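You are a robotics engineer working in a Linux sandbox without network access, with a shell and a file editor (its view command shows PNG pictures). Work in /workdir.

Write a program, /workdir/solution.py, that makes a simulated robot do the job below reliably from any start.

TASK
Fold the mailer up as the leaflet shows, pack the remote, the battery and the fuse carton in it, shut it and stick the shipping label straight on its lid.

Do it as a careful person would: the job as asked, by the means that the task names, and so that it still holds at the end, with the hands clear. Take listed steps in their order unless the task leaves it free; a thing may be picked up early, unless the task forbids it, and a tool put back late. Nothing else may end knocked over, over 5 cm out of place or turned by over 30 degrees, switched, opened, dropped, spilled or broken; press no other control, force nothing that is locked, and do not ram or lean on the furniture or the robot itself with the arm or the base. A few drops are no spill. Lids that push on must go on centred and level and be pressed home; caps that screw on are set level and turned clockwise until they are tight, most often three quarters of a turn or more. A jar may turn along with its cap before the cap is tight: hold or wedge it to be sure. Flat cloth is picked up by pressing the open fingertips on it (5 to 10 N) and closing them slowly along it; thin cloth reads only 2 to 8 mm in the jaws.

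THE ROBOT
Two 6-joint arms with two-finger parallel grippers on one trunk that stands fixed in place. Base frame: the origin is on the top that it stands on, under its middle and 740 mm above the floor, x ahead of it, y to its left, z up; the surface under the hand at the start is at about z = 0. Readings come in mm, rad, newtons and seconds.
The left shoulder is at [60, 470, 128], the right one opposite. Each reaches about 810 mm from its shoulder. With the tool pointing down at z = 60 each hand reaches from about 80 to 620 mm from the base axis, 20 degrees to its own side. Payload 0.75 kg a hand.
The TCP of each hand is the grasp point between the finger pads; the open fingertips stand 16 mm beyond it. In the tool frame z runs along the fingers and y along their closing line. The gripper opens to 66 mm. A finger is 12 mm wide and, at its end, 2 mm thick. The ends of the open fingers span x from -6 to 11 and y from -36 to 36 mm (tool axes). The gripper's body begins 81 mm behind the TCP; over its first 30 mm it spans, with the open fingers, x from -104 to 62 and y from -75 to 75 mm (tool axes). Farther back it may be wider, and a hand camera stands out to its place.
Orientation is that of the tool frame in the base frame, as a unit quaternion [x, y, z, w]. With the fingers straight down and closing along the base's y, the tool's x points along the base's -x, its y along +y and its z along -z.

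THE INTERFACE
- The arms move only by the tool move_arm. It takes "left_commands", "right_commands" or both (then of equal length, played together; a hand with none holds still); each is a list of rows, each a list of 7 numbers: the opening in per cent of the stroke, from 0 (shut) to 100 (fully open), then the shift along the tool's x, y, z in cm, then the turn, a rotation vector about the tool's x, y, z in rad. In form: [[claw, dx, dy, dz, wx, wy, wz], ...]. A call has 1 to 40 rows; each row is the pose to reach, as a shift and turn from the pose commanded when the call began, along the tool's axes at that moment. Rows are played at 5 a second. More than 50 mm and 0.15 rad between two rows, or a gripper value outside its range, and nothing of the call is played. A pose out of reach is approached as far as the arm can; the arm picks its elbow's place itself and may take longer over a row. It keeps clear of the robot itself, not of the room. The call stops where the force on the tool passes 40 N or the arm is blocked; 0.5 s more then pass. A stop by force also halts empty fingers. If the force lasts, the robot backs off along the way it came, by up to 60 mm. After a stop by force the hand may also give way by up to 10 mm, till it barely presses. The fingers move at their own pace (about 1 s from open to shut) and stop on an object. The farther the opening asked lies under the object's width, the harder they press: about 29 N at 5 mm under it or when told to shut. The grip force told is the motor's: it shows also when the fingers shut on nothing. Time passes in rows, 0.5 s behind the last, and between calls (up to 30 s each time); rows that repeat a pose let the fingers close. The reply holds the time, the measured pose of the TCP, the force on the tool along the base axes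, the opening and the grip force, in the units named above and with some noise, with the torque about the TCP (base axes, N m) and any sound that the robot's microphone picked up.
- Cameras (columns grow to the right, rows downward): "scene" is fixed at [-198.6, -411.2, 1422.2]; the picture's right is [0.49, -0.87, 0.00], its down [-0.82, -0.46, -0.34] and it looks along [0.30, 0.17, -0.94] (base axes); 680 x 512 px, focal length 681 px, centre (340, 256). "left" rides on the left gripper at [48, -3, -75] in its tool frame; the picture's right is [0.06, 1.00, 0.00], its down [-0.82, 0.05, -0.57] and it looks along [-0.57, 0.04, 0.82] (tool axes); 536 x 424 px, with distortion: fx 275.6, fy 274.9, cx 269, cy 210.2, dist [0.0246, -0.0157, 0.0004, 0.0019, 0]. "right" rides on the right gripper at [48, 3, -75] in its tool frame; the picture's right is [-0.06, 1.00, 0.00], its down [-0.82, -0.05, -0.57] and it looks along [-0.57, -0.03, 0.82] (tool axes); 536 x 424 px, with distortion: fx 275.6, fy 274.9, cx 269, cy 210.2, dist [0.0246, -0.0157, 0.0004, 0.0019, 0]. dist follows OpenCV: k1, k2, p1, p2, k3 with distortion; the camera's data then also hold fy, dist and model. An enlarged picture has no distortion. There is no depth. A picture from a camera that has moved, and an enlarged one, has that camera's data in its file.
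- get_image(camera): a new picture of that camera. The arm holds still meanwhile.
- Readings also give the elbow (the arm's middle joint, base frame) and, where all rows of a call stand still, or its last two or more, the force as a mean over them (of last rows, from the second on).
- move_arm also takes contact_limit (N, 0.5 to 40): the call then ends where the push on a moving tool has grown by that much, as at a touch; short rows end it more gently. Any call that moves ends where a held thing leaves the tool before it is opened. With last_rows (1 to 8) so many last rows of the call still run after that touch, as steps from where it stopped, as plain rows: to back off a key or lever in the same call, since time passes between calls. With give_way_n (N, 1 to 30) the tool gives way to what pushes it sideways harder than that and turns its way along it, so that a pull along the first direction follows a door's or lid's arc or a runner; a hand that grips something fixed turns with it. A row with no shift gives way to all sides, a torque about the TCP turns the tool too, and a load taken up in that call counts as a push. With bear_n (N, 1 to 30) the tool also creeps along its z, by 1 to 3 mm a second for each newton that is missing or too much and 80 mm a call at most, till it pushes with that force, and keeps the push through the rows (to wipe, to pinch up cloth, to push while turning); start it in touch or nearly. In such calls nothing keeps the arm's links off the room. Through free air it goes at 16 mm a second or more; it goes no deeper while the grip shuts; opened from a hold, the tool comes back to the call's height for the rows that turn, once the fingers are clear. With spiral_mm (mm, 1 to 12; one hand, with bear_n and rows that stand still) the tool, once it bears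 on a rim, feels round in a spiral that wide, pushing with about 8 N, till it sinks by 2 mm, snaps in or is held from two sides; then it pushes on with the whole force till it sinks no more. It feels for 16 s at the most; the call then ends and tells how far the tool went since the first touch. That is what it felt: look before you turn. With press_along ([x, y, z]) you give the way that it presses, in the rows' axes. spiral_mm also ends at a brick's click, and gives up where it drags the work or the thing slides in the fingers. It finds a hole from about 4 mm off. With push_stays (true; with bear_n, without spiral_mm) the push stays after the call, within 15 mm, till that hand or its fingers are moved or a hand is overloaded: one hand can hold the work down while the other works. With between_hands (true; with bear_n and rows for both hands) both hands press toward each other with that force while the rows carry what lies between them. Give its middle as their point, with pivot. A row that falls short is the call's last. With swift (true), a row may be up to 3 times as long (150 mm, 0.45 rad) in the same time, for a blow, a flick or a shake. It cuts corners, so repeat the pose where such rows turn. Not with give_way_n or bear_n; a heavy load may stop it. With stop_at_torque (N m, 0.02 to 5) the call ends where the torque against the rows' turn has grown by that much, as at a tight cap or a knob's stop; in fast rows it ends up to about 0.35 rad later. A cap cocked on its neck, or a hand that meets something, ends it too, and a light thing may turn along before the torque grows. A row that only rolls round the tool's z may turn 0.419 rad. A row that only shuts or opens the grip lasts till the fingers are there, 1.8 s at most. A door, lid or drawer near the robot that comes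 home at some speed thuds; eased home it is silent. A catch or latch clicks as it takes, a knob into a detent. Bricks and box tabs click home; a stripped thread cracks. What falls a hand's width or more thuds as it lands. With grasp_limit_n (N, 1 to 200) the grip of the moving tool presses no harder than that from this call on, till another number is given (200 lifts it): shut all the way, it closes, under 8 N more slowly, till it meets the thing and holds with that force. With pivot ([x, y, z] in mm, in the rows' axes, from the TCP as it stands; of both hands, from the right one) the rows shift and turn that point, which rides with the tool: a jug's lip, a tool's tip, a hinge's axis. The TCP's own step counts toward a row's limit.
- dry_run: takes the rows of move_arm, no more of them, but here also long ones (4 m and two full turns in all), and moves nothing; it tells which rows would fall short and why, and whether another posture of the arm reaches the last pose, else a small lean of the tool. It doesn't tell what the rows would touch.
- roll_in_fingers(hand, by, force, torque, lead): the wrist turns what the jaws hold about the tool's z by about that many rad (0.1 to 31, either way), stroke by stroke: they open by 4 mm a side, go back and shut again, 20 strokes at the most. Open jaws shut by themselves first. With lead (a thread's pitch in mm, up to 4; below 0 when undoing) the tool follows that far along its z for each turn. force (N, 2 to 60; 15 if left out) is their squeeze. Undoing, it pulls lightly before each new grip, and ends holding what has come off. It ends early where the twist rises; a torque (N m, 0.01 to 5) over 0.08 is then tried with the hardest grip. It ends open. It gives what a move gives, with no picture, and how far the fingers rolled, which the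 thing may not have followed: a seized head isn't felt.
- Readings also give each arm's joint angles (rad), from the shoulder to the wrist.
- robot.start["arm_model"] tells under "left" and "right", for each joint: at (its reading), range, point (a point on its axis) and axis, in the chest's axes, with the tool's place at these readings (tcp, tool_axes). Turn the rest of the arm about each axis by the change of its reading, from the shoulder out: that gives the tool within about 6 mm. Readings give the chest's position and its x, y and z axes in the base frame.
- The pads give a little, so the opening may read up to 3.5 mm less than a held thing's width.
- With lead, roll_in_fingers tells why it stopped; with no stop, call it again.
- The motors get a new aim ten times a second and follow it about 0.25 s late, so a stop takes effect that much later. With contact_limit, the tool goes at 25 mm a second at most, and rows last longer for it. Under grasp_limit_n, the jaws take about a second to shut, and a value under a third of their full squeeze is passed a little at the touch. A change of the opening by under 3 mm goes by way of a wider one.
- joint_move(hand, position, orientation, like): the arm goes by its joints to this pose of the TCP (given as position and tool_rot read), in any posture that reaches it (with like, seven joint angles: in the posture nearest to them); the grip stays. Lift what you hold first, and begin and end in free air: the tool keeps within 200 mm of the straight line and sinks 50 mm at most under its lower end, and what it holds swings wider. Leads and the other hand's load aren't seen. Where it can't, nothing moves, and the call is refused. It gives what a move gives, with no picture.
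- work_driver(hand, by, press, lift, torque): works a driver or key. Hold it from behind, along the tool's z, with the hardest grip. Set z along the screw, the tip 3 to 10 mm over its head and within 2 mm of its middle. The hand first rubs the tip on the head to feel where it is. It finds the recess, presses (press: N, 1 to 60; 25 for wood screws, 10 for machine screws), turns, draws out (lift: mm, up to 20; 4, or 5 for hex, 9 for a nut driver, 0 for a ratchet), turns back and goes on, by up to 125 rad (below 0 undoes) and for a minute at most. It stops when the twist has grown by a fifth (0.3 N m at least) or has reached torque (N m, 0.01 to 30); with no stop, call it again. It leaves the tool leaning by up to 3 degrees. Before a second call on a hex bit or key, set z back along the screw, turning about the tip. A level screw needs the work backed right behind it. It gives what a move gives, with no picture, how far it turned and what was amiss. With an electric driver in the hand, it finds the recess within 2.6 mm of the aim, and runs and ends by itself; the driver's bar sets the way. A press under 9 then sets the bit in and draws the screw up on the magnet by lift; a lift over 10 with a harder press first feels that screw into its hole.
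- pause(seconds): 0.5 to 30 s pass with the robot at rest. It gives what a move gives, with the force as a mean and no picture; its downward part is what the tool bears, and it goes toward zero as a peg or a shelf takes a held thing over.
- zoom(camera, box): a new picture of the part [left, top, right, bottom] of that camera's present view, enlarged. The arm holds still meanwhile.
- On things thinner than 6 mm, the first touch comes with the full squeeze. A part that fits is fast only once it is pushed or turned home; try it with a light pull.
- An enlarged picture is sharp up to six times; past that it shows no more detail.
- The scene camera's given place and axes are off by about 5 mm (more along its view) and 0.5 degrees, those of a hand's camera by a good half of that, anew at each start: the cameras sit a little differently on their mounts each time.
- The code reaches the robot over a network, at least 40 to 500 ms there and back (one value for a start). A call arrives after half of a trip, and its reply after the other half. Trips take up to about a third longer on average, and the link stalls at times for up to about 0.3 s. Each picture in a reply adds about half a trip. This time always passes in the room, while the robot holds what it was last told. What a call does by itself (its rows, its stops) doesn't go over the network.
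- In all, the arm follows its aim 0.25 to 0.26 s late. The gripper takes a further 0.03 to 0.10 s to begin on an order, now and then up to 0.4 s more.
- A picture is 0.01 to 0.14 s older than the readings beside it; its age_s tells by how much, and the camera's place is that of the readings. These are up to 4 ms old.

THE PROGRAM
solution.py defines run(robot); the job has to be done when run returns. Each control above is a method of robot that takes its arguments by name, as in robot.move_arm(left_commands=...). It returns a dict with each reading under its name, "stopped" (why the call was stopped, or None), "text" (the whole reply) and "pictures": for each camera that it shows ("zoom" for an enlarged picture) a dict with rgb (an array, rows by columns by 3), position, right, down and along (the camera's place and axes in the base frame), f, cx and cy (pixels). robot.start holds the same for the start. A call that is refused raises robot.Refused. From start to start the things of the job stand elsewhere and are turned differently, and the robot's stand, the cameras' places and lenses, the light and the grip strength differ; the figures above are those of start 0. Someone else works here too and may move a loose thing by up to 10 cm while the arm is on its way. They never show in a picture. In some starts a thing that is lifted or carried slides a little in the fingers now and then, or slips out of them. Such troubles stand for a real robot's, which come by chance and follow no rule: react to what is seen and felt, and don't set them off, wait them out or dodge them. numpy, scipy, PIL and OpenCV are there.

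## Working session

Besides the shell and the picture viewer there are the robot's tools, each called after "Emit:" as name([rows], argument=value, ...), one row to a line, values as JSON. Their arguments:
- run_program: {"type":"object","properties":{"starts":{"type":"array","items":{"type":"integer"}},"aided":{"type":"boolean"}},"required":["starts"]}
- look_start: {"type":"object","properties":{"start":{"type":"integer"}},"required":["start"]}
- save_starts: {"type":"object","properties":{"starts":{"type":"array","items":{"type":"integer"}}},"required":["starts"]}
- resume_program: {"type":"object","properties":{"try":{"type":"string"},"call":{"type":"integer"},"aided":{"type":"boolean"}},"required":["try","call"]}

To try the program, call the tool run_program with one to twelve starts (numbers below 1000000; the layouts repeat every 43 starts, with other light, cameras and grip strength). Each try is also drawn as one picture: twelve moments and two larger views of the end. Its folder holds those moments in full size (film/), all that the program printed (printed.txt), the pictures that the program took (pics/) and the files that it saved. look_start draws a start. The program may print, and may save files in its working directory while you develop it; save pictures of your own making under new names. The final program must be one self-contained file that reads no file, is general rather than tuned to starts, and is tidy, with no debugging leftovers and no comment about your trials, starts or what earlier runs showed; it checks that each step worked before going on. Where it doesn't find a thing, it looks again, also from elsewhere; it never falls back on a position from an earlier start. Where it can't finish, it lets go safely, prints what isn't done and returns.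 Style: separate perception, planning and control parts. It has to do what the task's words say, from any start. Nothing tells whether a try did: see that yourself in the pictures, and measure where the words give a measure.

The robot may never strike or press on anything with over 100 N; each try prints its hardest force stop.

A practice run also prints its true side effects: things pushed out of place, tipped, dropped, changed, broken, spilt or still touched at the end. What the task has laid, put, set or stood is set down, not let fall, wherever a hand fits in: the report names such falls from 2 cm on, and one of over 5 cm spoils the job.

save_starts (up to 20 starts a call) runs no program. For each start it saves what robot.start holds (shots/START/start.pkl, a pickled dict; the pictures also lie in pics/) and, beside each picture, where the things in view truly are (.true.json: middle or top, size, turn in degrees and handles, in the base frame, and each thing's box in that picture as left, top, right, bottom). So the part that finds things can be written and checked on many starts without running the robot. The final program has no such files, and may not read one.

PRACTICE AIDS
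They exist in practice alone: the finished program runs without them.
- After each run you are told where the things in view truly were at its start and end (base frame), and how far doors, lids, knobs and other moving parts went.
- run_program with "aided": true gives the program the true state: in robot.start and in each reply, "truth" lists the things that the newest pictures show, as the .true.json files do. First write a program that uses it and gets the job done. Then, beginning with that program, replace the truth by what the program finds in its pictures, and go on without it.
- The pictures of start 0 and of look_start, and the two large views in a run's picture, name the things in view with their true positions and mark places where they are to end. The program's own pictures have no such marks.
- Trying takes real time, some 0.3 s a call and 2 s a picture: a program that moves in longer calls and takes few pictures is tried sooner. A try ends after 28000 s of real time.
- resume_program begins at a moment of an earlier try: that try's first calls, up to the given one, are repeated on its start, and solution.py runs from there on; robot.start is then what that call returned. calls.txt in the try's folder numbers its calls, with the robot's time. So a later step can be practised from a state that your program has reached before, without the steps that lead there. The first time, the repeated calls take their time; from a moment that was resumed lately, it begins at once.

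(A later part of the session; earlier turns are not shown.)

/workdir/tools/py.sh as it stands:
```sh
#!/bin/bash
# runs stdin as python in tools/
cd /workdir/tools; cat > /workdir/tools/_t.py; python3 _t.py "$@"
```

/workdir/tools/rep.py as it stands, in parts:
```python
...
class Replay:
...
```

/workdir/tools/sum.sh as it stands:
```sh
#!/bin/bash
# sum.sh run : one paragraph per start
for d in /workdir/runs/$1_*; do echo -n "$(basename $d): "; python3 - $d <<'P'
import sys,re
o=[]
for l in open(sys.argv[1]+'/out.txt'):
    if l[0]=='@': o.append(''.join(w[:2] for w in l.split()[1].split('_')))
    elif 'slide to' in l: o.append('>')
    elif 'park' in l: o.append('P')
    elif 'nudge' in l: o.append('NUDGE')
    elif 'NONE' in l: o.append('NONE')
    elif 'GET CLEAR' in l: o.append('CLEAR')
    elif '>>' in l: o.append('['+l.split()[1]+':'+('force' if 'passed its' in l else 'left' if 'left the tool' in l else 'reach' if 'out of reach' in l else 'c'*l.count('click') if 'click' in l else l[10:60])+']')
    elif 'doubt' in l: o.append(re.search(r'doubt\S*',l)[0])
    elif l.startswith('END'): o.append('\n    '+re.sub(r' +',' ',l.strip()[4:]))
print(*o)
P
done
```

```bash
cd /workdir && tools/sum.sh 049 2>&1 | cut -c1-600; for s in 290 265; do echo == $s; sed -n '/@.* stick/,$p' runs/049_start$s/out.txt | cut -c1-220; done
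```

```text
049_start249: seup > rafr raba foea foea > P brsi rosi [166:cc] brsi > rosi [206:cc] fowi fowi leli pa > crli tuin prli st prla in 
    944s real 2354s F87 B85 L97 T82 oR90 rR82 iR97 beR90 feR90 wR89 oL90 rL94 iL86 beL90 feL90 wL95 | rem[-54 6 11] 178 t0 bat[53 -1 11] 179 t0 fus[ 1 1 11] 0 t0 shi[16 10 72] 0 t2
049_start265: seup > P P rafr [73:force] rafr raba foea foea > P brsi rosi > P [225:left] [231:cc] brsi rosi [264:cc] fowi > fowi leli pa > crli tuin doubt0.04 prli doubt0.03 st doubt0.03 prla doubt0.03 in CLEAR 
    1072s real 2600s F89 B85 L97 T82 oR90 rR95 iR85 beR90 feR90 wR89 oL90 rL82 iL98 beL90 feL90 wL95 | rem[-55 7 11] -1 t0 bat[53 2 11] -180 t0 fus[ 1 4 11] 0 t0 shi[-240 -1 1] -32 t1
049_start285: seup > P P P rafr rafr raba foea foea brsi rosi [196:cc] brsi rosi [227:cc] fowi fowi leli pa > crli tuin prli prli st prla in 
    967s real 2359s F87 B85 L97 T82 oR90 rR94 iR86 beR90 feR90 wR89 oL90 rL95 iL85 beL90 feL90 wL94 | rem[-57 6 11] -1 t0 bat[48 -0 11] 1 t0 fus[-3 2 11] -179 t0 shi[11 7 72] -179 t2
049_start286: seup > P [37:force] rafr raba foea foea > brsi P rosi [191:cc] brsi > rosi [236:cc] fowi fowi leli pa > crli tuin prli st prla in 
    906s real 2312s F87 B84 L98 T81 oR90 rR90 iR89 beR90 feR90 wR89 oL90 rL91 iL88 beL90 feL90 wL92 | rem[-49 7 11] -180 t0 bat[60 -2 11] -180 t0 fus[ 8 -1 11] -1 t0 shi[19 12 72] -1 t2
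049_start288: seup > P P rafr raba foea foea brsi rosi [167:cc] brsi rosi [200:cc] fowi fowi leli pa > [269:left] NONE crli tuin prli st prla in 
    1045s real 2467s F86 B85 L98 T81 oR90 rR91 iR88 beR90 feR90 wR89 oL90 rL92 iL87 beL90 feL90 wL95 | rem[-48 5 11] -1 t0 bat[61 2 11] -178 t0 fus[ 9 -1 11] 0 t0 shi[19 9 72] -1 t2
049_start289: seup > P P rafr raba foea foea brsi rosi [174:cc] brsi rosi [207:cc] fowi fowi leli pa > crli tuin prli st prla in 
    974s real 2360s F87 B85 L97 T82 oR90 rR95 iR85 beR90 feR90 wR96 oL90 rL90 iL89 beL90 feL90 wL89 | rem[-54 7 11] 179 t0 bat[57 2 11] 180 t0 fus[ 3 3 11] 180 t0 shi[15 4 72] -0 t2
049_start290: seup > P rafr raba foea foea > brsi rosi [160:cc] brsi rosi [193:cc] fowi fowi leli pa > crli tuin prli st [339:left] prla in CLEAR 
    921s real 2255s F88 B85 L97 T82 oR90 rR95 iR85 beR90 feR90 wR89 oL90 rL85 iL95 beL90 feL90 wL93 | rem[-52 7 11] -1 t0 bat[57 -0 11] -179 t0 fus[ 5 0 11] 0 t0 shi[472 -92 75] -17 t0
049_start293: seup > P P P rafr raba foea foea brsi rosi [189:cc] brsi rosi [222:cc] fowi fowi > leli pa > crli tuin prli st prla in 
    929s real 2296s F87 B84 L98 T81 oR90 rR84 iR96 beR90 feR90 wR89 oL90 rL90 iL90 beL90 feL90 wL94 | rem[-55 7 11] 0 t0 bat[54 5 11] 1 t0 fus[ 1 2 11] 0 t0 shi[19 12 72] -1 t2
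049_start294: seup > P P rafr rafr raba foea foea brsi rosi [184:cc] brsi rosi [217:cc] fowi fowi > leli pa > crli tuin prli st prla in 
    984s real 2395s F86 B85 L97 T82 oR90 rR95 iR85 beR90 feR90 wR96 oL90 rL95 iL85 beL90 feL90 wL89 | rem[-55 7 11] 180 t0 bat[52 1 11] -179 t0 fus[ 1 1 11] -0 t0 shi[18 13 72] 1 t2
049_start296: seup > P P rafr raba foea foea brsi rosi [167:cc] brsi rosi [200:cc] fowi fowi > leli pa > crli tuin prli st prla in 
    879s real 2262s F88 B85 L97 T82 oR90 rR92 iR88 beR90 feR90 wR89 oL90 rL94 iL85 beL90 feL90 wL94 | rem[-52 7 11] 179 t0 bat[59 1 11] -177 t0 fus[ 8 -1 11] 179 t0 shi[16 6 72] -180 t2
049_start299: seup > P P [61:force] rafr raba foea foea > brsi rosi [201:cc] brsi > rosi [243:cc] fowi fowi > doubt0.03 leli pa > [335:left] crli doubt0.03 tuin doubt0.04 prli doubt0.04 st doubt0.05 doubt0.05 doubt0.05 prla doubt0.04 doubt0.04 doubt0.04 in 
    1000s real 2527s F88 B85 L97 T82 oR90 rR94 iR85 beR90 feR90 wR89 oL90 rL95 iL85 beL90 feL90 wL94 | rem[-53 7 11] -1 t0 bat[54 1 11] 1 t0 fus[ 3 3 11] -0 t0 shi[15 15 72] -0 t2
049_start300: seup > P rafr raba foea foea > brsi rosi [161:cc] brsi rosi [194:cc] fowi fowi > leli pa > crli > tuin prli st prla in 
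    1031s real 2463s F89 B85 L97 T82 oR90 rR95 iR85 beR90 feR90 wR91 oL90 rL95 iL85 beL90 feL90 wL91 | rem[-50 7 11] 180 t0 bat[60 0 11] 180 t0 fus[ 8 -0 11] -0 t0 shi[13 9 72] -179 t2
== 290
@331 stick
  label fit None
  label fit None
  label fit (-1,1,-4.7)
  #334 saw label err(-0,-0,-0.3)
  label (9, ('right', (75, 0, 0), 0))
   >> 339 ['stopped in row 10 (right hand): the held thing left the tool; the commanded pose is now the measured one']
  label fit None
  label fit None
  label fit None
  label fit None
  label fit None
  label fit None
  label fit None
  label fit None
  label fit None
  label fit None
  label fit None
  #360 865s (312,89,-83.5) d(0,0,-0.1) 
  label fit None
  label fit None
  label fit None
  label fit None
  label fit None
  label fit None
  label fit None
  label fit None
  label fit None
  label fit None
  label fit None
  label fit None
  label fit None
@365 press_label
  by left slack 21
  #375 914s (313,88,-83.6) d(1,1,-0.1) T77
@375 inspect
  label fit None
  label fit None
  GET CLEAR None
END 921s real 2255s F88 B85 L97 T82 oR90 rR95 iR85 beR90 feR90 wR89 oL90 rL85 iL95 beL90 feL90 wL93 | rem[-52   7  11] -1 t0 bat[57 -0 11] -179 t0 fus[ 5  0 11] 0 t0 shi[472 -92  75] -17 t0
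== 265
@429 stick
  label fit None
  label fit None
  label fit (-2,-0,1.1)
  #432 saw label err(-0,1,-0.2)
  label (4, ('left', (50, -65, 0), 0))
  label fit (2,-6,1.1)
  #457 1023s (267,62,-90.5) d(1,-0,0.0) wR90 wL97 doubt0.03
  label fit None
  label fit None
  label fit None
  label fit None
  label fit None
  label fit None
  label fit None
  label fit None
  label fit None
  label fit None
  label fit None
  label fit None
  label fit None
@462 press_label
  by right slack 56
  #472 1068s (268,60,-90.6) d(1,0,-0.1)  doubt0.03
@472 inspect
  label fit None
  label fit None
  GET CLEAR None
END 1072s real 2600s F89 B85 L97 T82 oR90 rR95 iR85 beR90 feR90 wR89 oL90 rL82 iL98 beL90 feL90 wL95 | rem[-55   7  11] -1 t0 bat[53  2 11] -180 t0 fus[ 1  4 11] 0 t0 shi[-240   -1    1] -32 t1
```

```bash
cd /workdir
for s in 290 265; do echo == $s; sed -n '/@.* stick/,/@.* press_label/p' runs/049_start$s/moves.txt | grep -v 'label fit None' | cut -c1-150; done; sed -n '/# ---- The label/,$p' src/36_handling.py
```

```text
== 290
@331 stick
#332 811s look_closely:2116 r[488 -48 219] e[0.8 -1.3 -0.8] F[-2 5 3] w65 | [308, 90, 2] -83 t0 F88 B85 L97 oL90 rL85 iL95 beL90 feL90 wL93
#333 813s look_closely:2117 r[494 -89 184] e[0.6 -0.2 -0.5] F[-1 5 2] w65 | [308, 90, 2] -83 t0 F88 B85 L97 oL90 rL85 iL95 beL90 feL90 wL93
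  label fit (-1,1,-4.7)
  #334 saw label err(-0,-0,-0.3)
  label (9, ('right', (75, 0, 0), 0))
#336 817s peel:2333 r[469 -104 145] e[0.9 -0.3 -2.9] F[1 0 4] w60 | [308, 90, 2] -83 t0 F88 B85 L97 oL90 rL85 iL95 beL90 feL90 wL93
#337 819s peel:2334 r[467 -105 104] e[-0.4 -1.5 -1.9] F[0 -1 3] w60 | [308, 90, 2] -83 t0 F88 B85 L97 oL90 rL85 iL95 beL90 feL90 wL93
#338 820s peel:2335 r[468 -103 77] e[0.1 -0.3 0.9] F[-1 -1 4] w60 | [308, 90, 2] -83 t0 F88 B85 L97 oL90 rL85 iL95 beL90 feL90 wL93
   >> 339 ['stopped in row 10 (right hand): the held thing left the tool; the commanded pose is now the measured one']
#342 826s peel:2342 r[469 -102 81] e[1.4 0.3 1.3] F[-2 5 1] w0 | [308, 90, 2] -83 t0 F88 B85 L97 oL90 rL85 iL95 beL90 feL90 wL93
#343 829s peel:2346 r[478 -68 157] e[0.3 0.2 1.2] F[1 -4 -4] w0 | [308, 90, 2] -83 t0 F88 B85 L97 oL90 rL85 iL95 beL90 feL90 wL93
#344 831s peel:2347 r[479 -69 209] e[1.3 -0.7 3.3] F[-1 1 -3] w0 | [308, 90, 2] -83 t0 F88 B85 L97 oL90 rL85 iL95 beL90 feL90 wL93
#345 835s label_slip:2353 r[21 1 165] e[0.7 1. -4.6] F[-11 7 3] w0 | [308, 90, 2] -83 t0 F88 L97 B85 T82 oR90 rR95 iR85 feR90 wR89 rL85
#346 836s label_slip:2354 l[-230 14 251] e[-0.4 -0.5 1.2] F[-3 -2 -3] w66 | [308, 90, 2] -83 t0 F88 L97 B85 T82 oR90 rR95 iR85 feR90 wR89 rL85
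#349 840s stick:2386 r[16 5 202] e[1.3 2.3 -4.8] F[-2 2 -2] w0 | [308, 90, 2] -83 t0 F88 L97 B85 T82 oR90 rR95 iR85 feR90 wR89 rL85
#350 845s hold_lid:1647 r[16 4 173] e[0.6 2.2 -4.4] F[-13 4 2] w0 l[-68 8 100] e[-0.4 0.5 0.7] F[-3 -5 0] w0 | [308, 90, 2] -83 t0 F88 B85 L97 T82 oL9
#351 846s hold_lid:1648 l[-68 7 82] e[-0. -0.2 0.6] F[-1 1 3] w0 | [308, 90, 2] -83 t0 F88 B85 L97 T82 oL90 rL85 iL95 beL90 feL90 wL93
#352 848s hold_lid:1648 l[-68 6 73] e[-0. -1.2 2.9] F[1 -2 10] w0 | [308, 90, 2] -83 t0 F88 B85 L97 T82 oL90 rL85 iL95 beL90 feL90 wL93
#353 850s lay_label:1666 r[16 1 123] e[1. 1.8 -4. ] F[-4 1 2] w0 | [308, 90, 2] -83 t0 F88 B85 L97 T82 rR95 oL90 rL85 iL95 beL90 feL90 wL93
#354 852s lay_label:1667 r[15 -11 84] e[0.5 2.2 6.1] F[-1 1 3] w0 | [308, 90, 2] -83 t0 F88 B85 L97 T82 rR95 oL90 rL85 iL95 beL90 feL90 wL93
#355 856s lay_label:1668 r[14 -52 115] e[-0.6 1.5 -0.8] F[1 0 -4] w24 | [308, 90, 2] -83 t0 F88 B85 L97 T82 oL90 rL85 iL95 beL90 feL90 wL93
#356 857s lay_label:1670 r[15 -61 209] e[0.3 1.8 -0.3] F[-5 2 -1] w24 | [308, 90, 2] -83 t0 F88 B85 L97 T82 oL90 rL85 iL95 beL90 feL90 wL93
#357 860s lay_label:1671 l[-201 1 150] e[-0.6 1.5 -0.3] F[3 5 0] w0 | [308, 90, 2] -83 t0 F88 B85 L97 T82 rR95 oL90 rL85 iL95 beL90 feL90 wL93
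#358 865s go_home:2035 l[-230 14 251] e[-0.2 -0.7 1.1] F[-1 0 -3] w66 r[232 17 250] e[1.6 1.5 0. ] F[-5 6 3] w66 | [308, 90, 2] -83 t0 B85 L97 oR90 rR
  #360 865s (312,89,-83.5) d(0,0,-0.1) 
#361 871s label_slip:2353 r[21 1 168] e[0.6 0.7 -2. ] F[-12 9 4] w0 | [308, 90, 2] -83 t0 F88 L97 B85 T82 oR90 rR95 iR85 feR90 wR89 rL85
#362 873s label_slip:2354 l[-230 15 251] e[0.2 -0.1 1.2] F[-1 -2 0] w66 | [308, 90, 2] -83 t0 F88 L97 B85 T82 oR90 rR95 iR85 feR90 wR89 rL85
#365 878s go_home:2035 l[-229 15 251] e[0.6 0.4 1.2] F[-1 -1 0] w66 r[232 16 250] e[1.7 0.8 -0.3] F[-5 6 2] w66 | [308, 90, 2] -83 t0 B85 L97 oR90 rR9
@365 press_label
== 265
@429 stick
#430 959s look_closely:2116 r[281 -112 219] e[0.5 -0.1 -1.2] F[-5 1 1] w66 | [260, 69, 2] -90 t0 F89 B85 L97 oR90 rR95 feR90 oL90 rL82 iL98 beL90 feL9
#431 961s look_closely:2117 r[357 -140 186] e[-1.8 0.3 0.7] F[-4 2 2] w66 | [260, 69, 2] -90 t0 F89 B85 L97 rR95 feR90 oL90 rL82 iL98 beL90 feL90 wL95
  label fit (-2,-0,1.1)
  #432 saw label err(-0,1,-0.2)
  label (4, ('left', (50, -65, 0), 0))
#434 964s withdraw:2122 r[279 -111 221] e[-1.4 0.7 1. ] F[4 -1 -3] w66 | [260, 69, 2] -90 t0 F89 B85 L97 oR90 rR95 feR90 oL90 rL82 iL98 beL90 feL90 wL
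#435 966s go_home:2035 l[-231 15 250] e[-1. -0.4 0.5] F[3 3 3] w66 r[229 15 251] e[-1. 0.1 1.1] F[4 -3 -2] w66 | [260, 69, 2] -90 t0 B85 L97 oR90 rR95
#437 976s peel:2333 l[293 -130 164] e[0.7 -2.3 1.7] F[1 1 3] w60 | [260, 69, 2] -90 t0 F89 B85 L97 T82 oR90 rR95 iR85 beR90 feR90 wR90
#438 977s peel:2334 l[292 -130 113] e[0.1 -2.1 0.9] F[1 0 2] w60 | [260, 69, 2] -90 t0 F89 B85 L97 T82 oR90 rR95 iR85 beR90 feR90 wR90
#439 978s peel:2335 l[291 -131 83] e[-0.9 -2.5 0.7] F[1 0 2] w60 | [260, 69, 2] -90 t0 F89 B85 L97 T82 oR90 rR95 iR85 beR90 feR90 wR90
#440 981s peel:2342 l[317 -149 81] e[0.8 3.4 -2.5] F[10 3 0] w0 | [260, 69, 2] -90 t0 F89 B85 L97 T82 oR90 rR95 iR85 beR90 feR90 wR90
#441 984s peel:2346 l[335 -121 160] e[-0.7 2.3 0.6] F[-10 -2 1] w0 | [260, 69, 2] -90 t0 F89 B85 L97 T82 oR90 rR95 iR85 beR90 feR90 wR90
#442 986s peel:2347 l[337 -117 201] e[0.8 6. -8.2] F[-1 -1 -4] w0 | [260, 69, 2] -90 t0 F89 B85 L97 T82 oR90 rR95 iR85 beR90 feR90 wR90
#443 990s label_slip:2353 l[-20 5 166] e[-0.3 4.6 -4.4] F[2 1 3] w0 | [260, 69, 2] -90 t0 B85 L97 F89 T82 rR95 oL90 rL82 iL98 beL90 wL95
#444 993s label_slip:2354 r[228 17 251] e[-2.3 2.2 0.6] F[4 -3 -3] w66 | [260, 69, 2] -90 t0 B85 L97 F89 T82 rR95 oL90 rL82 iL98 beL90 wL95
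  label fit (2,-6,1.1)
#446 998s stick:2386 l[2 18 208] e[0. 2. 1.1] F[5 4 -1] w0 | [260, 69, 2] -90 t0 B85 L97 F89 T82 rR95 oL90 rL82 iL98 beL90 wL95
#447 1002s hold_lid:1647 l[2 18 174] e[-0.4 1.8 -2.4] F[0 0 3] w0 r[65 7 101] e[-2.6 0. 1.1] F[4 -4 1] w0 | [260, 69, 2] -90 t0 F89 B85 L97 T82 oR90 r
#448 1003s hold_lid:1648 r[66 5 82] e[-2.5 -1.8 -0.1] F[1 0 2] w0 | [260, 69, 2] -90 t0 F89 B85 L97 T82 oR90 rR95 iR85 beR90 feR90 wR90
#449 1005s hold_lid:1648 r[66 4 72] e[-1.7 -2.8 2.1] F[-7 1 10] w0 | [260, 68, 2] -90 t0 F89 B85 L97 T82 oR90 rR95 iR85 beR90 feR90 wR90
#450 1006s lay_label:1666 l[1 13 131] e[-0.5 1.9 -2.4] F[0 0 3] w0 | [260, 68, 2] -90 t0 F89 B85 L97 T82 oR90 rR95 iR85 beR90 feR90 wR90 rL82
#451 1009s lay_label:1667 l[3 -5 87] e[1.2 3. 1.6] F[-1 -2 0] w0 | [260, 68, 2] -90 t0 F89 B85 L97 T82 oR90 rR95 iR85 beR90 feR90 wR90 rL82
#452 1012s lay_label:1668 l[4 -42 110] e[1.7 3.2 0.1] F[0 2 -4] w24 | [260, 68, 2] -90 t0 F89 B85 L97 T82 oR90 rR95 iR85 beR90 feR90 wR90
#453 1014s lay_label:1670 l[3 -42 210] e[0.9 2.3 2.2] F[0 2 -2] w24 | [260, 68, 2] -90 t0 F89 B85 L97 T82 oR90 rR95 iR85 beR90 feR90 wR90
#454 1016s lay_label:1671 r[200 1 148] e[-0.3 1.3 -1.7] F[-4 3 1] w0 | [260, 68, 2] -90 t0 F89 B85 L97 T82 oR90 rR95 iR85 beR90 feR90 wR90 rL82
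#455 1023s go_home:2035 l[-232 17 252] e[-2.2 1.8 1.5] F[2 1 -4] w66 r[231 17 251] e[0.7 1.5 0.9] F[4 -3 -3] w66 | [260, 68, 2] -90 t0 B85 L97 oR90 rR
  #457 1023s (267,62,-90.5) d(1,-0,0.0) wR90 wL97 doubt0.03
#458 1028s label_slip:2353 l[-21 1 170] e[-0.7 1.2 0.4] F[0 0 3] w0 | [260, 68, 2] -90 t0 B85 L97 F89 T82 rR95 oL90 rL82 iL98 beL90 wL95
#459 1029s label_slip:2354 r[230 16 250] e[-0.1 1.4 0.1] F[-5 4 1] w66 | [260, 68, 2] -90 t0 B85 L97 F89 T82 rR95 oL90 rL82 iL98 beL90 wL95
#462 1034s go_home:2035 l[-231 16 250] e[-1.1 0.7 0. ] F[3 5 3] w66 r[231 16 250] e[0.7 0.8 -0. ] F[-4 2 1] w66 | [260, 68, 2] -90 t0 B85 L97 oR90 rR9
@462 press_label
```

```bash
cd /workdir && cat src/36_handling.py
```

```text
# ---- Looking round, and handling the items and the label
SURVEY = [way((250, -150, 260), (5, 0), -90, STROKE), way((165, 0, 165), (25, -20), -35, STROKE), HOME,
          way((160, 40, 160), (15, 15), 35, STROKE), way((270, 70, 270), (5, 0), 90, STROKE)]
CLOSE_SURVEY = [way((150, -30, 100), (20, -25), -35, STROKE), way((135, 40, 90), (3, -6), -6, STROKE),
                way((160, 130, 120), (15, 28), 35, STROKE), way((190, 20, 100), (31, 5), 0, STROKE), HOME]
WIDE_SURVEY = [way((u, v, 285), camera=camera, opening=STROKE)
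               for u, v, camera in ((250, -150, -90), (420, 60, -90), (200, -120, 45), (270, 70, 90))]
FAR_LOOK, CLOSE_LOOK = 170, 90


def near_shoulder(hand, goal, height):
    """A way on the line from the shoulder to the goal, close enough in for the arm to swing round freely."""
    out = (goal.frame.p - SHOULDER[hand])[:2]
    return Way(Frame((*(SHOULDER[hand][:2] + unit(out) * np.clip(np.linalg.norm(out), 270, 330)), height), goal.frame.R), goal.opening)


def with_mailer(room, mailer):
    points = mailer.frame(mailer.points())
    for name, low, high in (('walls', 12, 80), ('lid', 80, 260)):
        some = points[(points[:, 2] > low) & (points[:, 2] <= high)]
        if len(some):
            room = room.adding(name, map_discs(some, 6), some[:, 2].max())
    return room


def item_grip(name, lean):
    return way((0, 0, 6), (0, -lean), 90, ITEMS[name][0] + 16)


def spare(room, hand, ways):
    """The mm to spare for a hand that may come close to things."""
    return min(room.gaps(swept({hand: ways})).min() - 3, reach_slack({hand: ways})[0])


def best_item_grip(room, name, item, ready=None):
    """The hand for an item, the item's frame turned to suit it, its lean, and the mm to spare. A ready hand is favoured."""
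    def merit(option):
        hand, frame, lean, slack = option
        return (min(slack, 16) + min(slack, 60) / 30 - lean / 3 - np.linalg.norm(item.p - SHOULDER[hand]) / 100
                + 7 * (hand == ready and frame is item))

    return max(((hand, frame, lean, spare(room.without(name), hand, [item_grip(name, lean).but(up).placed(frame) for up in (0, 40)]))
                for hand, frame, lean in product(HANDS, (item, item @ HALF_TURN), (10, 19))), key=merit)


def pushes(name, item, hand, quarter, length):
    """Ways in which shut fingers push an item along one of its axes, each with how much it is to be avoided."""
    along, (x, y, _) = (item.R @ rot_z(quarter * np.pi / 2))[:, 0], SHOULDER[hand] - item.p
    for lean, camera, aside in product((-36, -20, 5, 22, 38), (90, 0, -90), (0, -12, 12)):
        start = item.p - along * ITEMS[name][quarter % 2] / 2 + 5 * UP + aside * np.cross(along, UP)
        yield ([way(start + along * by + UP * up, unit((x, y)) * lean, np.arctan2(y, x) / DEG + camera)
                for by, up in ((-12 - abs(lean) / 2, 45), (-12 - abs(lean) / 2, 0), (length - 5, 0), (length - 15, 45))],
               10 + abs(lean) / 10 + abs(aside))


def tugs(name, item, quarter, length):
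    """As pushes, for pinching an item by one end and drawing it along."""
    (width, long, _), end = ITEMS[name], 2 - quarter
    for lean, camera in product((15, 35), (90, -90)) if quarter % 2 else ():
        yield ([way((0, end * (long / 2 - 11 + by), 7 + up), (0, end * lean), camera, width + wider).placed(item)
                for by, up, wider in ((0, 45, 14), (0, 0, 14), *[(0, 0, -5)] * 4, (length, 0, -5), *[(length, 0, 14)] * 4, (length, 45, 14))],
               lean / 10)


def nudges(room, name, item):
    """Moves that bring an item toward where it can be gripped, as (merit, hand, ways, its frame by then), the best first."""
    options, others = [], room.without(name)
    for quarter, length in product(range(4), (60, 110)):
        moved = item.shifted(length * (item.R @ rot_z(quarter * np.pi / 2))[:, 0])
        gain = min(best_item_grip(room, name, moved)[3], 30) - length / 10
        free = others.gaps(moved(along_edges(rectangle(ITEMS[name]), 10)[0])).min()
        for hand in HANDS:
            for ways, drawback in (*pushes(name, item, hand, quarter, length), *tugs(name, item, quarter, length)):
                slack = spare(others, hand, ways)
                options.append((gain + 3 * min(slack, free, 6) + min(slack, 25) - drawback, hand, ways, moved))
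    return sorted(options, key=lambda option: -option[0])


def best_viewpoint(room, hand, point, height, camera):
    """A way from which the hand's camera sees the point clear of the fingers, turned as nearly as can be as asked."""
    def viewpoint(bearing, lean):
        R = hand_axes(unit((SHOULDER[hand] - point)[:2]) * lean, bearing)
        return Way(Frame(point + R @ (0.1 * height + 12, 0, -height), R), STROKE)

    def merit(option):
        return min(room.slack({hand: [viewpoint(*option)]})[0], AMPLE) - abs(option[0] - camera) / 30 - abs(option[1]) / 10

    return viewpoint(*max(product(camera + np.arange(-180, 180, 30), (0, 15, 30, -15, -28)), key=merit))


def parking_place(room, name, hand, item, lean, wanted):
    """A frame for an item that is clear of the points where room is wanted, and can be got to in a straight line."""
    here = pose_of(item)
    poses = here + corners(np.arange(-300, 301, 20), np.arange(-300, 301, 20), np.arange(-60, 61, 30) * DEG)
    others, outline = room.without(name), along_edges(rectangle(ITEMS[name]), 20)[0]
    ways = {hand: [item_grip(name, lean)]}
    clear = Room().adding('wanted', map_discs(wanted, 12), 100).gaps(carried(outline, poses)).min(1)
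    slack = [others.slack(ways, poses, outline), clear - 20]
    slack += [others.slack({hand: [item_grip(name, lean).but(40)]}, here + (poses - here) * share, outline + UP * 40) + 10
              for share in (0.25, 0.5, 0.75)]
    score = np.minimum(np.min(slack, 0), 20) - np.linalg.norm((poses - here) * (1, 1, 40), axis=1) / 25
    return on_table(*poses[score.argmax()])


def packing_place(name, packed):
    """An item's frame in the box: as far as can be from those in it already, or on top of them if there is no room."""
    half = ITEMS[name][0] / 2
    places = np.arange(half - 75, 76 - half)
    spans = [frame(rectangle(ITEMS[other]))[:, 0] for other, frame in packed.items()]
    gaps = np.min([200 - places, *(np.maximum(span.min() - places, places - span.max()) - half for span in spans)], 0)
    return Frame((places[gaps.argmax()], 2, CARD + ITEMS[name][2] * (gaps.max() < 0)))


def packing_ways(name, hand, lean, place):
    """The ways into the box, down to the place, and out. Near a side wall the hand tilts, so that its fingers clear it."""
    (u, v, _), (width, length, _) = place.p, ITEMS[name]
    tilt = -np.sign(u) * np.interp(abs(u) + width / 2, (52, 75), (0, 18)) * DEG
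    put = item_grip(name, lean).but(opening=width - 5).placed(place @ Frame(UP * (0.5 + abs(np.sin(tilt)) * width / 2), rot_y(tilt)))
    over = [Way(Frame(p, put.frame.R), put.opening) for p in ((0.6 * u, -55, 114), (0.6 * u, v, 104))]
    way_in = [way((200, -70, 125), (5, -12), 90, put.opening).on_side_of(hand), *over]
    down = [put.placed(Frame((-0.3 * u, 0, 26))), put.but(8), put]
    # A long item goes against the back wall, to leave room for the tuck flap.
    down.append(put.placed(Frame((0, 7 * (length > 80), 0))))
    loose = down[-1].but(opening=width + 6).placed(Frame((9 * tilt, 0, 0)))
    return way_in, down, [w.but(opening=loose.opening) for w in (loose, down[0], *way_in[::-1])]


LABEL_SPOT = 15, 187, 0
LABEL_GRIPS = {(bend, s * skew, camera) for (bend, skew), s, camera in
               product(((75, 0), (70, 25), (60, 0), (55, 25), (52, 45), (50, 65), (35, 65)), (1, -1), (0, 180))}


def label_pinch(skew):
    """Where on the label the fingers pinch, turned so that the hand comes from -y."""
    return on_table(12 * np.sin(skew * DEG), FEEDER_LIP - 5 - 6 * abs(np.sin(skew * DEG)), skew * DEG)


def peel_label(bend, skew, camera):
    """Ways in the label's frame: to its free end, under it to bend it up and pinch it, and off the feeder."""
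    lip = Frame((0, FEEDER_LIP, 0))
    pinch = lip @ Frame(R=rot_x(-bend * DEG)) @ lip.inverse() @ label_pinch(skew) @ way((0, 0, 0), (0, -90), camera).frame
    depth = min(60 * np.cos(bend * DEG) - 6, 18)  # of the lower fingertip, with the upper one clear of the feeder
    touching = min(depth / np.tan((bend - 6.5) * DEG) - LABEL[1] / 2 - FEEDER_LIP, -10)

    def lower_tip(y, z, opening, x=0):
        return Way(pinch.shifted(vec(x, y, z) + rot_x(-bend * DEG) @ UP * opening / 2), opening)

    before, aside = (-16, 34 * np.sign(skew)) if abs(skew) > 50 else (-30, 0)
    return ([lower_tip(before, z, 60, aside) for z in (60, -depth - 2)],
            [lower_tip(y * touching, -z * depth, opening) for y, z, opening in ((1, 1, 60), (0.8, 0.6, 50), (0.45, 0.22, 40))]
            + [lower_tip(0, 0, opening) for opening in (30, 22, 14, 7, 0, 0)],
            [lower_tip(10, 21, 0), lower_tip(35, 76, 0)])


def show_label(hand, skew, camera):
    """The way that shows the held label to the other hand, and the frame in which the label should then be."""
    in_hand = (label_pinch(skew) @ way((0, 0, 0), (0, -90), camera).frame).inverse()
    ways = [way((20, 0, 170), (18, 0), bearing).on_side_of(hand) for bearing in (70, -70)]
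    shown = min(ways, key=lambda w: (w.frame @ in_hand).R[0, 2] * SIDE[hand])
    return shown, shown.frame @ in_hand


OFF_LID = way((200, 0, 150), (25, 5), -90)


def label_place(angles):
    """The label's frame on the shut lid, in the mailer's frame."""
    return Frame(panel_frame('lid', angles)(LABEL_SPOT))


def hold_lid(plan, target, worker, crossing=False):
    """The helper holds the lid down beside the label's place, while the worker comes near. Gives its way back."""
    pin = way((68, target.p[1] + 28 * crossing, target.p[2] - 1), (28, 36) if crossing else (40, 16), -90)
    plan.go(worker, [OFF_LID, pin.but(30)])
    plan.hold(pin, 14)
    return [pin, pin.but(30), OFF_LID]


def lay_label(plan, target, held_at, camera):
    """Lets the label's far end touch the lid, lays it back, and peels the finger off its glue."""
    free, sideways = LABEL[1] / 2 - held_at.p[1], (target @ held_at).R[0, 1]

    def lower_tip(z, ahead, slope, opening=0):
        # The label bends only across its length, however it is held.
        R = rot_x(-slope) @ held_at.R @ hand_axes((0, -90), camera)
        z = max(z, 6 - min(np.concatenate(both_fingers(FINGER[:8], 0)) @ R[2]))
        point = held_at.p * (1, 1, 0) + (0, z * np.tan(first / 2) + ahead - 6, z) + rot_x(-slope) @ UP * opening / 2
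        return Way(target @ Frame(point, R), opening).on_side_of(plan.hand)

    first, laid, last = (vec(48, 48, 56) + vec(14, 32, 36) * sideways ** 2) * DEG
    touching = free * np.sin(first)
    way_back = hold_lid(plan, target, [lower_tip(free + 45, -25, first)], sideways * SIDE[plan.hand] > 0.2)
    plan.go([lower_tip(touching + 10, -5, first)], learn=0.4)
    plan.go([lower_tip(touching, 0, first), lower_tip(0.6 * touching, 1.5, first), lower_tip(0, 4, laid)], speed=40)
    plan.go([lower_tip(0, 4, slope, opening) for slope, opening in ((laid, 8), (laid, 16), (last, 24))]
            + [lower_tip(9, -38, last, 24), lower_tip(38, -60, last, 24)], speed=40)
    plan.go([lower_tip(70, -80, last, 24), lower_tip(130, -110, first, 24)])
    plan.go(helper=way_back, speed=FAST)


def press_label(plan, angles):
    """Dabs the label down all over."""
    def dab(u, v, up=0, force=0):
        return way(target((u, v, up)) * (SIDE[plan.hand], 1, 1), (20, 0), 90, push=-UP * force)

    target = label_place(angles)
    way_back = hold_lid(plan, target, [OFF_SIDE.but(20), dab(0, 30, 60)])
    plan.go([dab(0, 30, 12)], learn=0.3)
    plan.go([dab(u, v, *how) for v, u in product(np.linspace(34, -34, 8), (-15, 15))
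             for how in ((7, 0), (0, 0), (-1, 7), (-1, 7), (7, 0))], speed=150)
    plan.done.add('label pressed')
    plan.leave([dab(15, -34, 50), OFF_SIDE.but(20)], way_back)


def clear_of_box(ways):
    return (np.abs(np.concatenate([w.frame(GRIPPER_WIRE) for w in ways])) - (99, 66, 75)).max(1).min()


def hands_apart(plan):
    """About the least gap between the hands at the ends of a plan's moves."""
    now, gaps = {hand: HOME.on_side_of(hand) for hand in HANDS}, []
    for ways, _ in plan.moves:
        now.update({hand: some[-1] for hand, some in ways.items()})
        gaps.append(np.linalg.norm(now['left'].points()[:, None] - now['right'].points(), axis=-1).min())
    return min(gaps)


def label_plan(mailer, hand, grip, turns, slip=Frame()):
    plan, (_, skew, camera) = Plan(hand), grip
    lay_label(plan, label_place(mailer.angles) @ on_table(0, 0, turns * np.pi), slip @ label_pinch(skew), camera)
    return plan


def laying_slack(room, plan, poses):
    return min(room.slack(plan.ways(), poses).max(), hands_apart(plan) - 15, clear_of_box(plan.ways()[plan.hand]), AMPLE)


def label_options(room, label, mailer, movable=False):
    """Ways to take the label and stick it on, as (merit, hand, grip, half turns on the lid), the best first."""
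    options, around, poses = [], with_mailer(room, mailer), STATIONS[::37] if movable else pose_of(mailer.frame)[None]
    for hand, grip in product(HANDS, LABEL_GRIPS):
        near, pinch, off = ([w.placed(label) for w in ways] for ways in peel_label(*grip))
        slack = min(around.without('feeder').slack({hand: near + pinch[-1:] + off})[0],
                    around.gaps(np.concatenate([w.frame(GRIPPER_WIRE) for w in near + pinch])).min() - 8)
        for turns in (0, 1) if slack > -30 else ():
            least = min(slack, laying_slack(room, label_plan(mailer, hand, grip, turns), poses))
            options.append((least - abs(grip[1]) / 8 - max(grip[0] - 60, 0) / 3 - 2 * turns, hand, grip, turns))
    return sorted(options, reverse=True)


def last_steps(room, mailer, items, label):
    """As coming_steps, for all that follows the folding: shutting, labelling and packing."""
    shut = mailer.changed(on_table(*BEST_STATION), {'back': 90, 'lid': 90, 'tuck': 90})
    options = label_options(room, label, shut, movable=True)
    choices = [[label_plan(shut, *option[1:]).ways() for option in options if option[0] > options[0][0] - 2.5]]
    for name, item in items.items():
        hand, _, lean, _ = best_item_grip(room, name, item)
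        choices.append([{hand: packing_ways(name, hand, lean, packing_place(name, {}))[0]}])
    steps = list(coming_steps(mailer.changed(done=['packed', 'label laid'])))
    return steps[:1] + [(some, mailer.points()) for some in choices if some] + steps[1:]
```

```bash
cd /workdir && cat tools/rep.py; tools/py.sh <<'E'
from rep import *
for run, a, b in (('049_start290',336,348),('049_start265',438,458)):
    R = Replay(run)
    for n,name,k,r in R.log:
        if a<=n<=b:
            for t in r.get('truth') or []:
                if 'label' in t['name']: print(n,name,t['name'],t['centre'],t['yaw'],t.get('tilt'))
E
```

```text
"""offline replay helpers"""
import sys,os,pickle,glob,json,time,types,numpy as np
from PIL import Image
sol=types.ModuleType('sol'); sys.modules['sol']=sol
exec(compile(''.join(open(f).read() for f in sorted(glob.glob('/workdir/src/*.py'))),'/workdir/solution.py','exec'),sol.__dict__)
globals().update({k:v for k,v in sol.__dict__.items() if not k.startswith('__')})
np.set_printoptions(precision=1,suppress=True,linewidth=200)
def short(n): return n[0].upper() if isinstance(n, str) else ''.join(w[0] for w in n[0].split()) + ('R' if n[1] > 0 else 'L')
def fmt(A, lim=2.5): return ' '.join(f'{short(n)}{a:.0f}' for n, a in A.items() if abs(a) > lim)
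def fpose(F): return f'({F.p[0]:.0f},{F.p[1]:.0f},{F.yaw / DEG:.1f})' if F else 'NONE'
class Replay:
    class Refused(Exception): pass
    def __init__(s,d):
        s.d=d if '/' in d else '/workdir/runs/'+d; s.log,s.data,s.G=pickle.load(open(s.d+'/log.pkl','rb')); s.i=0; s.byn={e[0]:e for e in s.log}
        s.files={}
        for c in('left','right','zoom'):
            ns=[e[0] for e in s.log[1:] if c in e[3]['pictures']]; fs=sorted(glob.glob(f'{s.d}/pics/*_{c}.png'),key=lambda f:int(os.path.basename(f).split('_')[0]))
            s.files.update({(n,c):f for n,f in zip(ns[::-1],fs[::-1])})
        s.views={e[1]:e for e in s.data if e[0]=='view'}
    @property
    def start(s): return s.reply(0)
    def reply(s,n):
        r=dict(s.byn[n][3]); r['pictures']={c:{**p,'rgb':np.array(Image.open(s.files.get((n,c),f'{s.d}/pics/000_{c}.png')).convert('RGB'))} for c,p in r['pictures'].items()}; return r
    def next(s,name):
        s.i+=1; assert s.log[s.i][1]==name,(s.i,name,s.log[s.i][1]); return s.reply(s.log[s.i][0])
    def move_arm(s,**k): return s.next('move_arm')
    def get_image(s,**k): return s.next('get_image')
    def zoom(s,**k): return s.next('zoom')
    def truth(s,n): return {t['name']:t for e in s.log if e[0]<=n for t in e[3].get('truth') or []}
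    def view(s,n):
        _,_,hand,frame,q,mount,width,_=s.views[n]; v=View(s.reply(n)['pictures'][hand],frame); v.hand,v.q,v.n,v.grip=hand,q,n,frame@mount.inverse()
        for f in both_fingers(FINGER,width): v.hide(v.grip(f))
        return v
    def err(s,name,F,n):
        t=s.truth(n)['shipping label' if name=='label' else name]
        if F is None: return None
        D=(s.G@on_table(*t['centre'][:2],t['yaw']*DEG)).inverse()@F
        return on_table(*D.p[:2],D.yaw if name=='label' else wrap(2*D.yaw)/2)
def save(name,tiles,cols,scale=1):
    tiles=[np.clip(t,0,255).astype('u1') for t in tiles]; tiles+=[0*tiles[0]]*(-len(tiles)%cols)
    im=np.vstack([np.hstack(tiles[i:i+cols]) for i in range(0,len(tiles),cols)])
    Image.fromarray(cv2.resize(im,None,fx=scale,fy=scale,interpolation=cv2.INTER_AREA if scale<1 else cv2.INTER_CUBIC)).save(name)

_d=open('/workdir/exp/dev2.py').read(); exec(_d[_d.index('TRUE_NAMES = '):_d.index('def short')]+_d[_d.index('def true_angles'):_d.index('class Spy')])
def true_mailer(R,n):
    T={t['name']:t for k in (n-1,n) for t in R.byn[k][3].get('truth') or []}; A=true_angles(T); F=true_pose(T,A); return (R.G@F if F and R.G else None),A
def ck(run,n=None):
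    ns=sorted(int(os.path.basename(f)[:-4]) for f in glob.glob(f'/workdir/runs/{run}/ck/[0-9]*.pkl'))
    return pickle.load(open(f'/workdir/runs/{run}/ck/{n or ns[-1]}.pkl','rb'))[0]
336 move_arm shipping label [281.0, -390.0, 75.0] -99.0 0
336 move_arm label feeder [323.0, -397.0, 38.0] -99.0 0
337 move_arm shipping label [281.0, -390.0, 75.0] -99.0 0
337 move_arm label feeder [323.0, -397.0, 38.0] -99.0 0
338 move_arm shipping label [281.0, -390.0, 75.0] -99.0 0
338 move_arm label feeder [323.0, -397.0, 38.0] -99.0 0
339 move_arm shipping label [273.0, -390.0, 75.0] -100.0 0
339 move_arm label feeder [323.0, -397.0, 38.0] -99.0 0
340 joint_move shipping label [273.0, -390.0, 75.0] -100.0 0
340 joint_move label feeder [323.0, -397.0, 38.0] -99.0 0
341 joint_move shipping label [273.0, -390.0, 75.0] -100.0 0
341 joint_move label feeder [323.0, -397.0, 38.0] -99.0 0
342 move_arm shipping label [273.0, -390.0, 75.0] -100.0 0
342 move_arm label feeder [323.0, -397.0, 38.0] -99.0 0
343 move_arm shipping label [273.0, -390.0, 75.0] -100.0 0
343 move_arm label feeder [323.0, -397.0, 38.0] -99.0 0
344 move_arm shipping label [273.0, -390.0, 75.0] -100.0 0
344 move_arm label feeder [323.0, -397.0, 38.0] -99.0 0
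345 move_arm shipping label [273.0, -390.0, 75.0] -100.0 0
346 move_arm shipping label [273.0, -390.0, 75.0] -100.0 0
347 get_image shipping label [273.0, -390.0, 75.0] -100.0 0
348 zoom shipping label [273.0, -390.0, 75.0] -100.0 0
438 move_arm shipping label [121.0, -270.0, 75.0] -123.0 0
438 move_arm label feeder [157.0, -294.0, 38.0] -123.0 0
439 move_arm shipping label [121.0, -270.0, 75.0] -123.0 0
439 move_arm label feeder [157.0, -294.0, 38.0] -123.0 0
440 move_arm shipping label [124.0, -273.0, 86.0] -122.0 0
440 move_arm label feeder [157.0, -295.0, 38.0] -122.0 0
441 move_arm shipping label [144.0, -284.0, 142.0] -125.0 53
441 move_arm label feeder [157.0, -295.0, 38.0] -122.0 0
442 move_arm shipping label [148.0, -286.0, 183.0] -125.0 54
442 move_arm label feeder [157.0, -295.0, 38.0] -122.0 0
443 move_arm shipping label [277.0, 81.0, 147.0] -161.0 75
444 move_arm shipping label [277.0, 81.0, 148.0] -162.0 75
445 get_image shipping label [277.0, 81.0, 148.0] -162.0 75
446 move_arm shipping label [287.0, 52.0, 191.0] -93.0 63
447 move_arm shipping label [287.0, 53.0, 158.0] -93.0 63
448 move_arm shipping label [287.0, 53.0, 158.0] -93.0 63
449 move_arm shipping label [287.0, 53.0, 158.0] -93.0 63
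450 move_arm shipping label [282.0, 52.0, 114.0] -93.0 63
451 move_arm shipping label [280.0, 51.0, 91.0] -90.0 19
452 move_arm shipping label [239.0, 52.0, 98.0] -83.0 38
453 move_arm shipping label [235.0, 55.0, 187.0] -87.0 39
454 move_arm shipping label [233.0, 55.0, 186.0] -88.0 39
455 move_arm shipping label [300.0, 301.0, 218.0] 57.0 88
456 get_image shipping label [300.0, 301.0, 219.0] 54.0 88
457 get_image shipping label [301.0, 301.0, 219.0] 50.0 90
458 move_arm shipping label [250.0, 63.0, 146.0] 39.0 100
```

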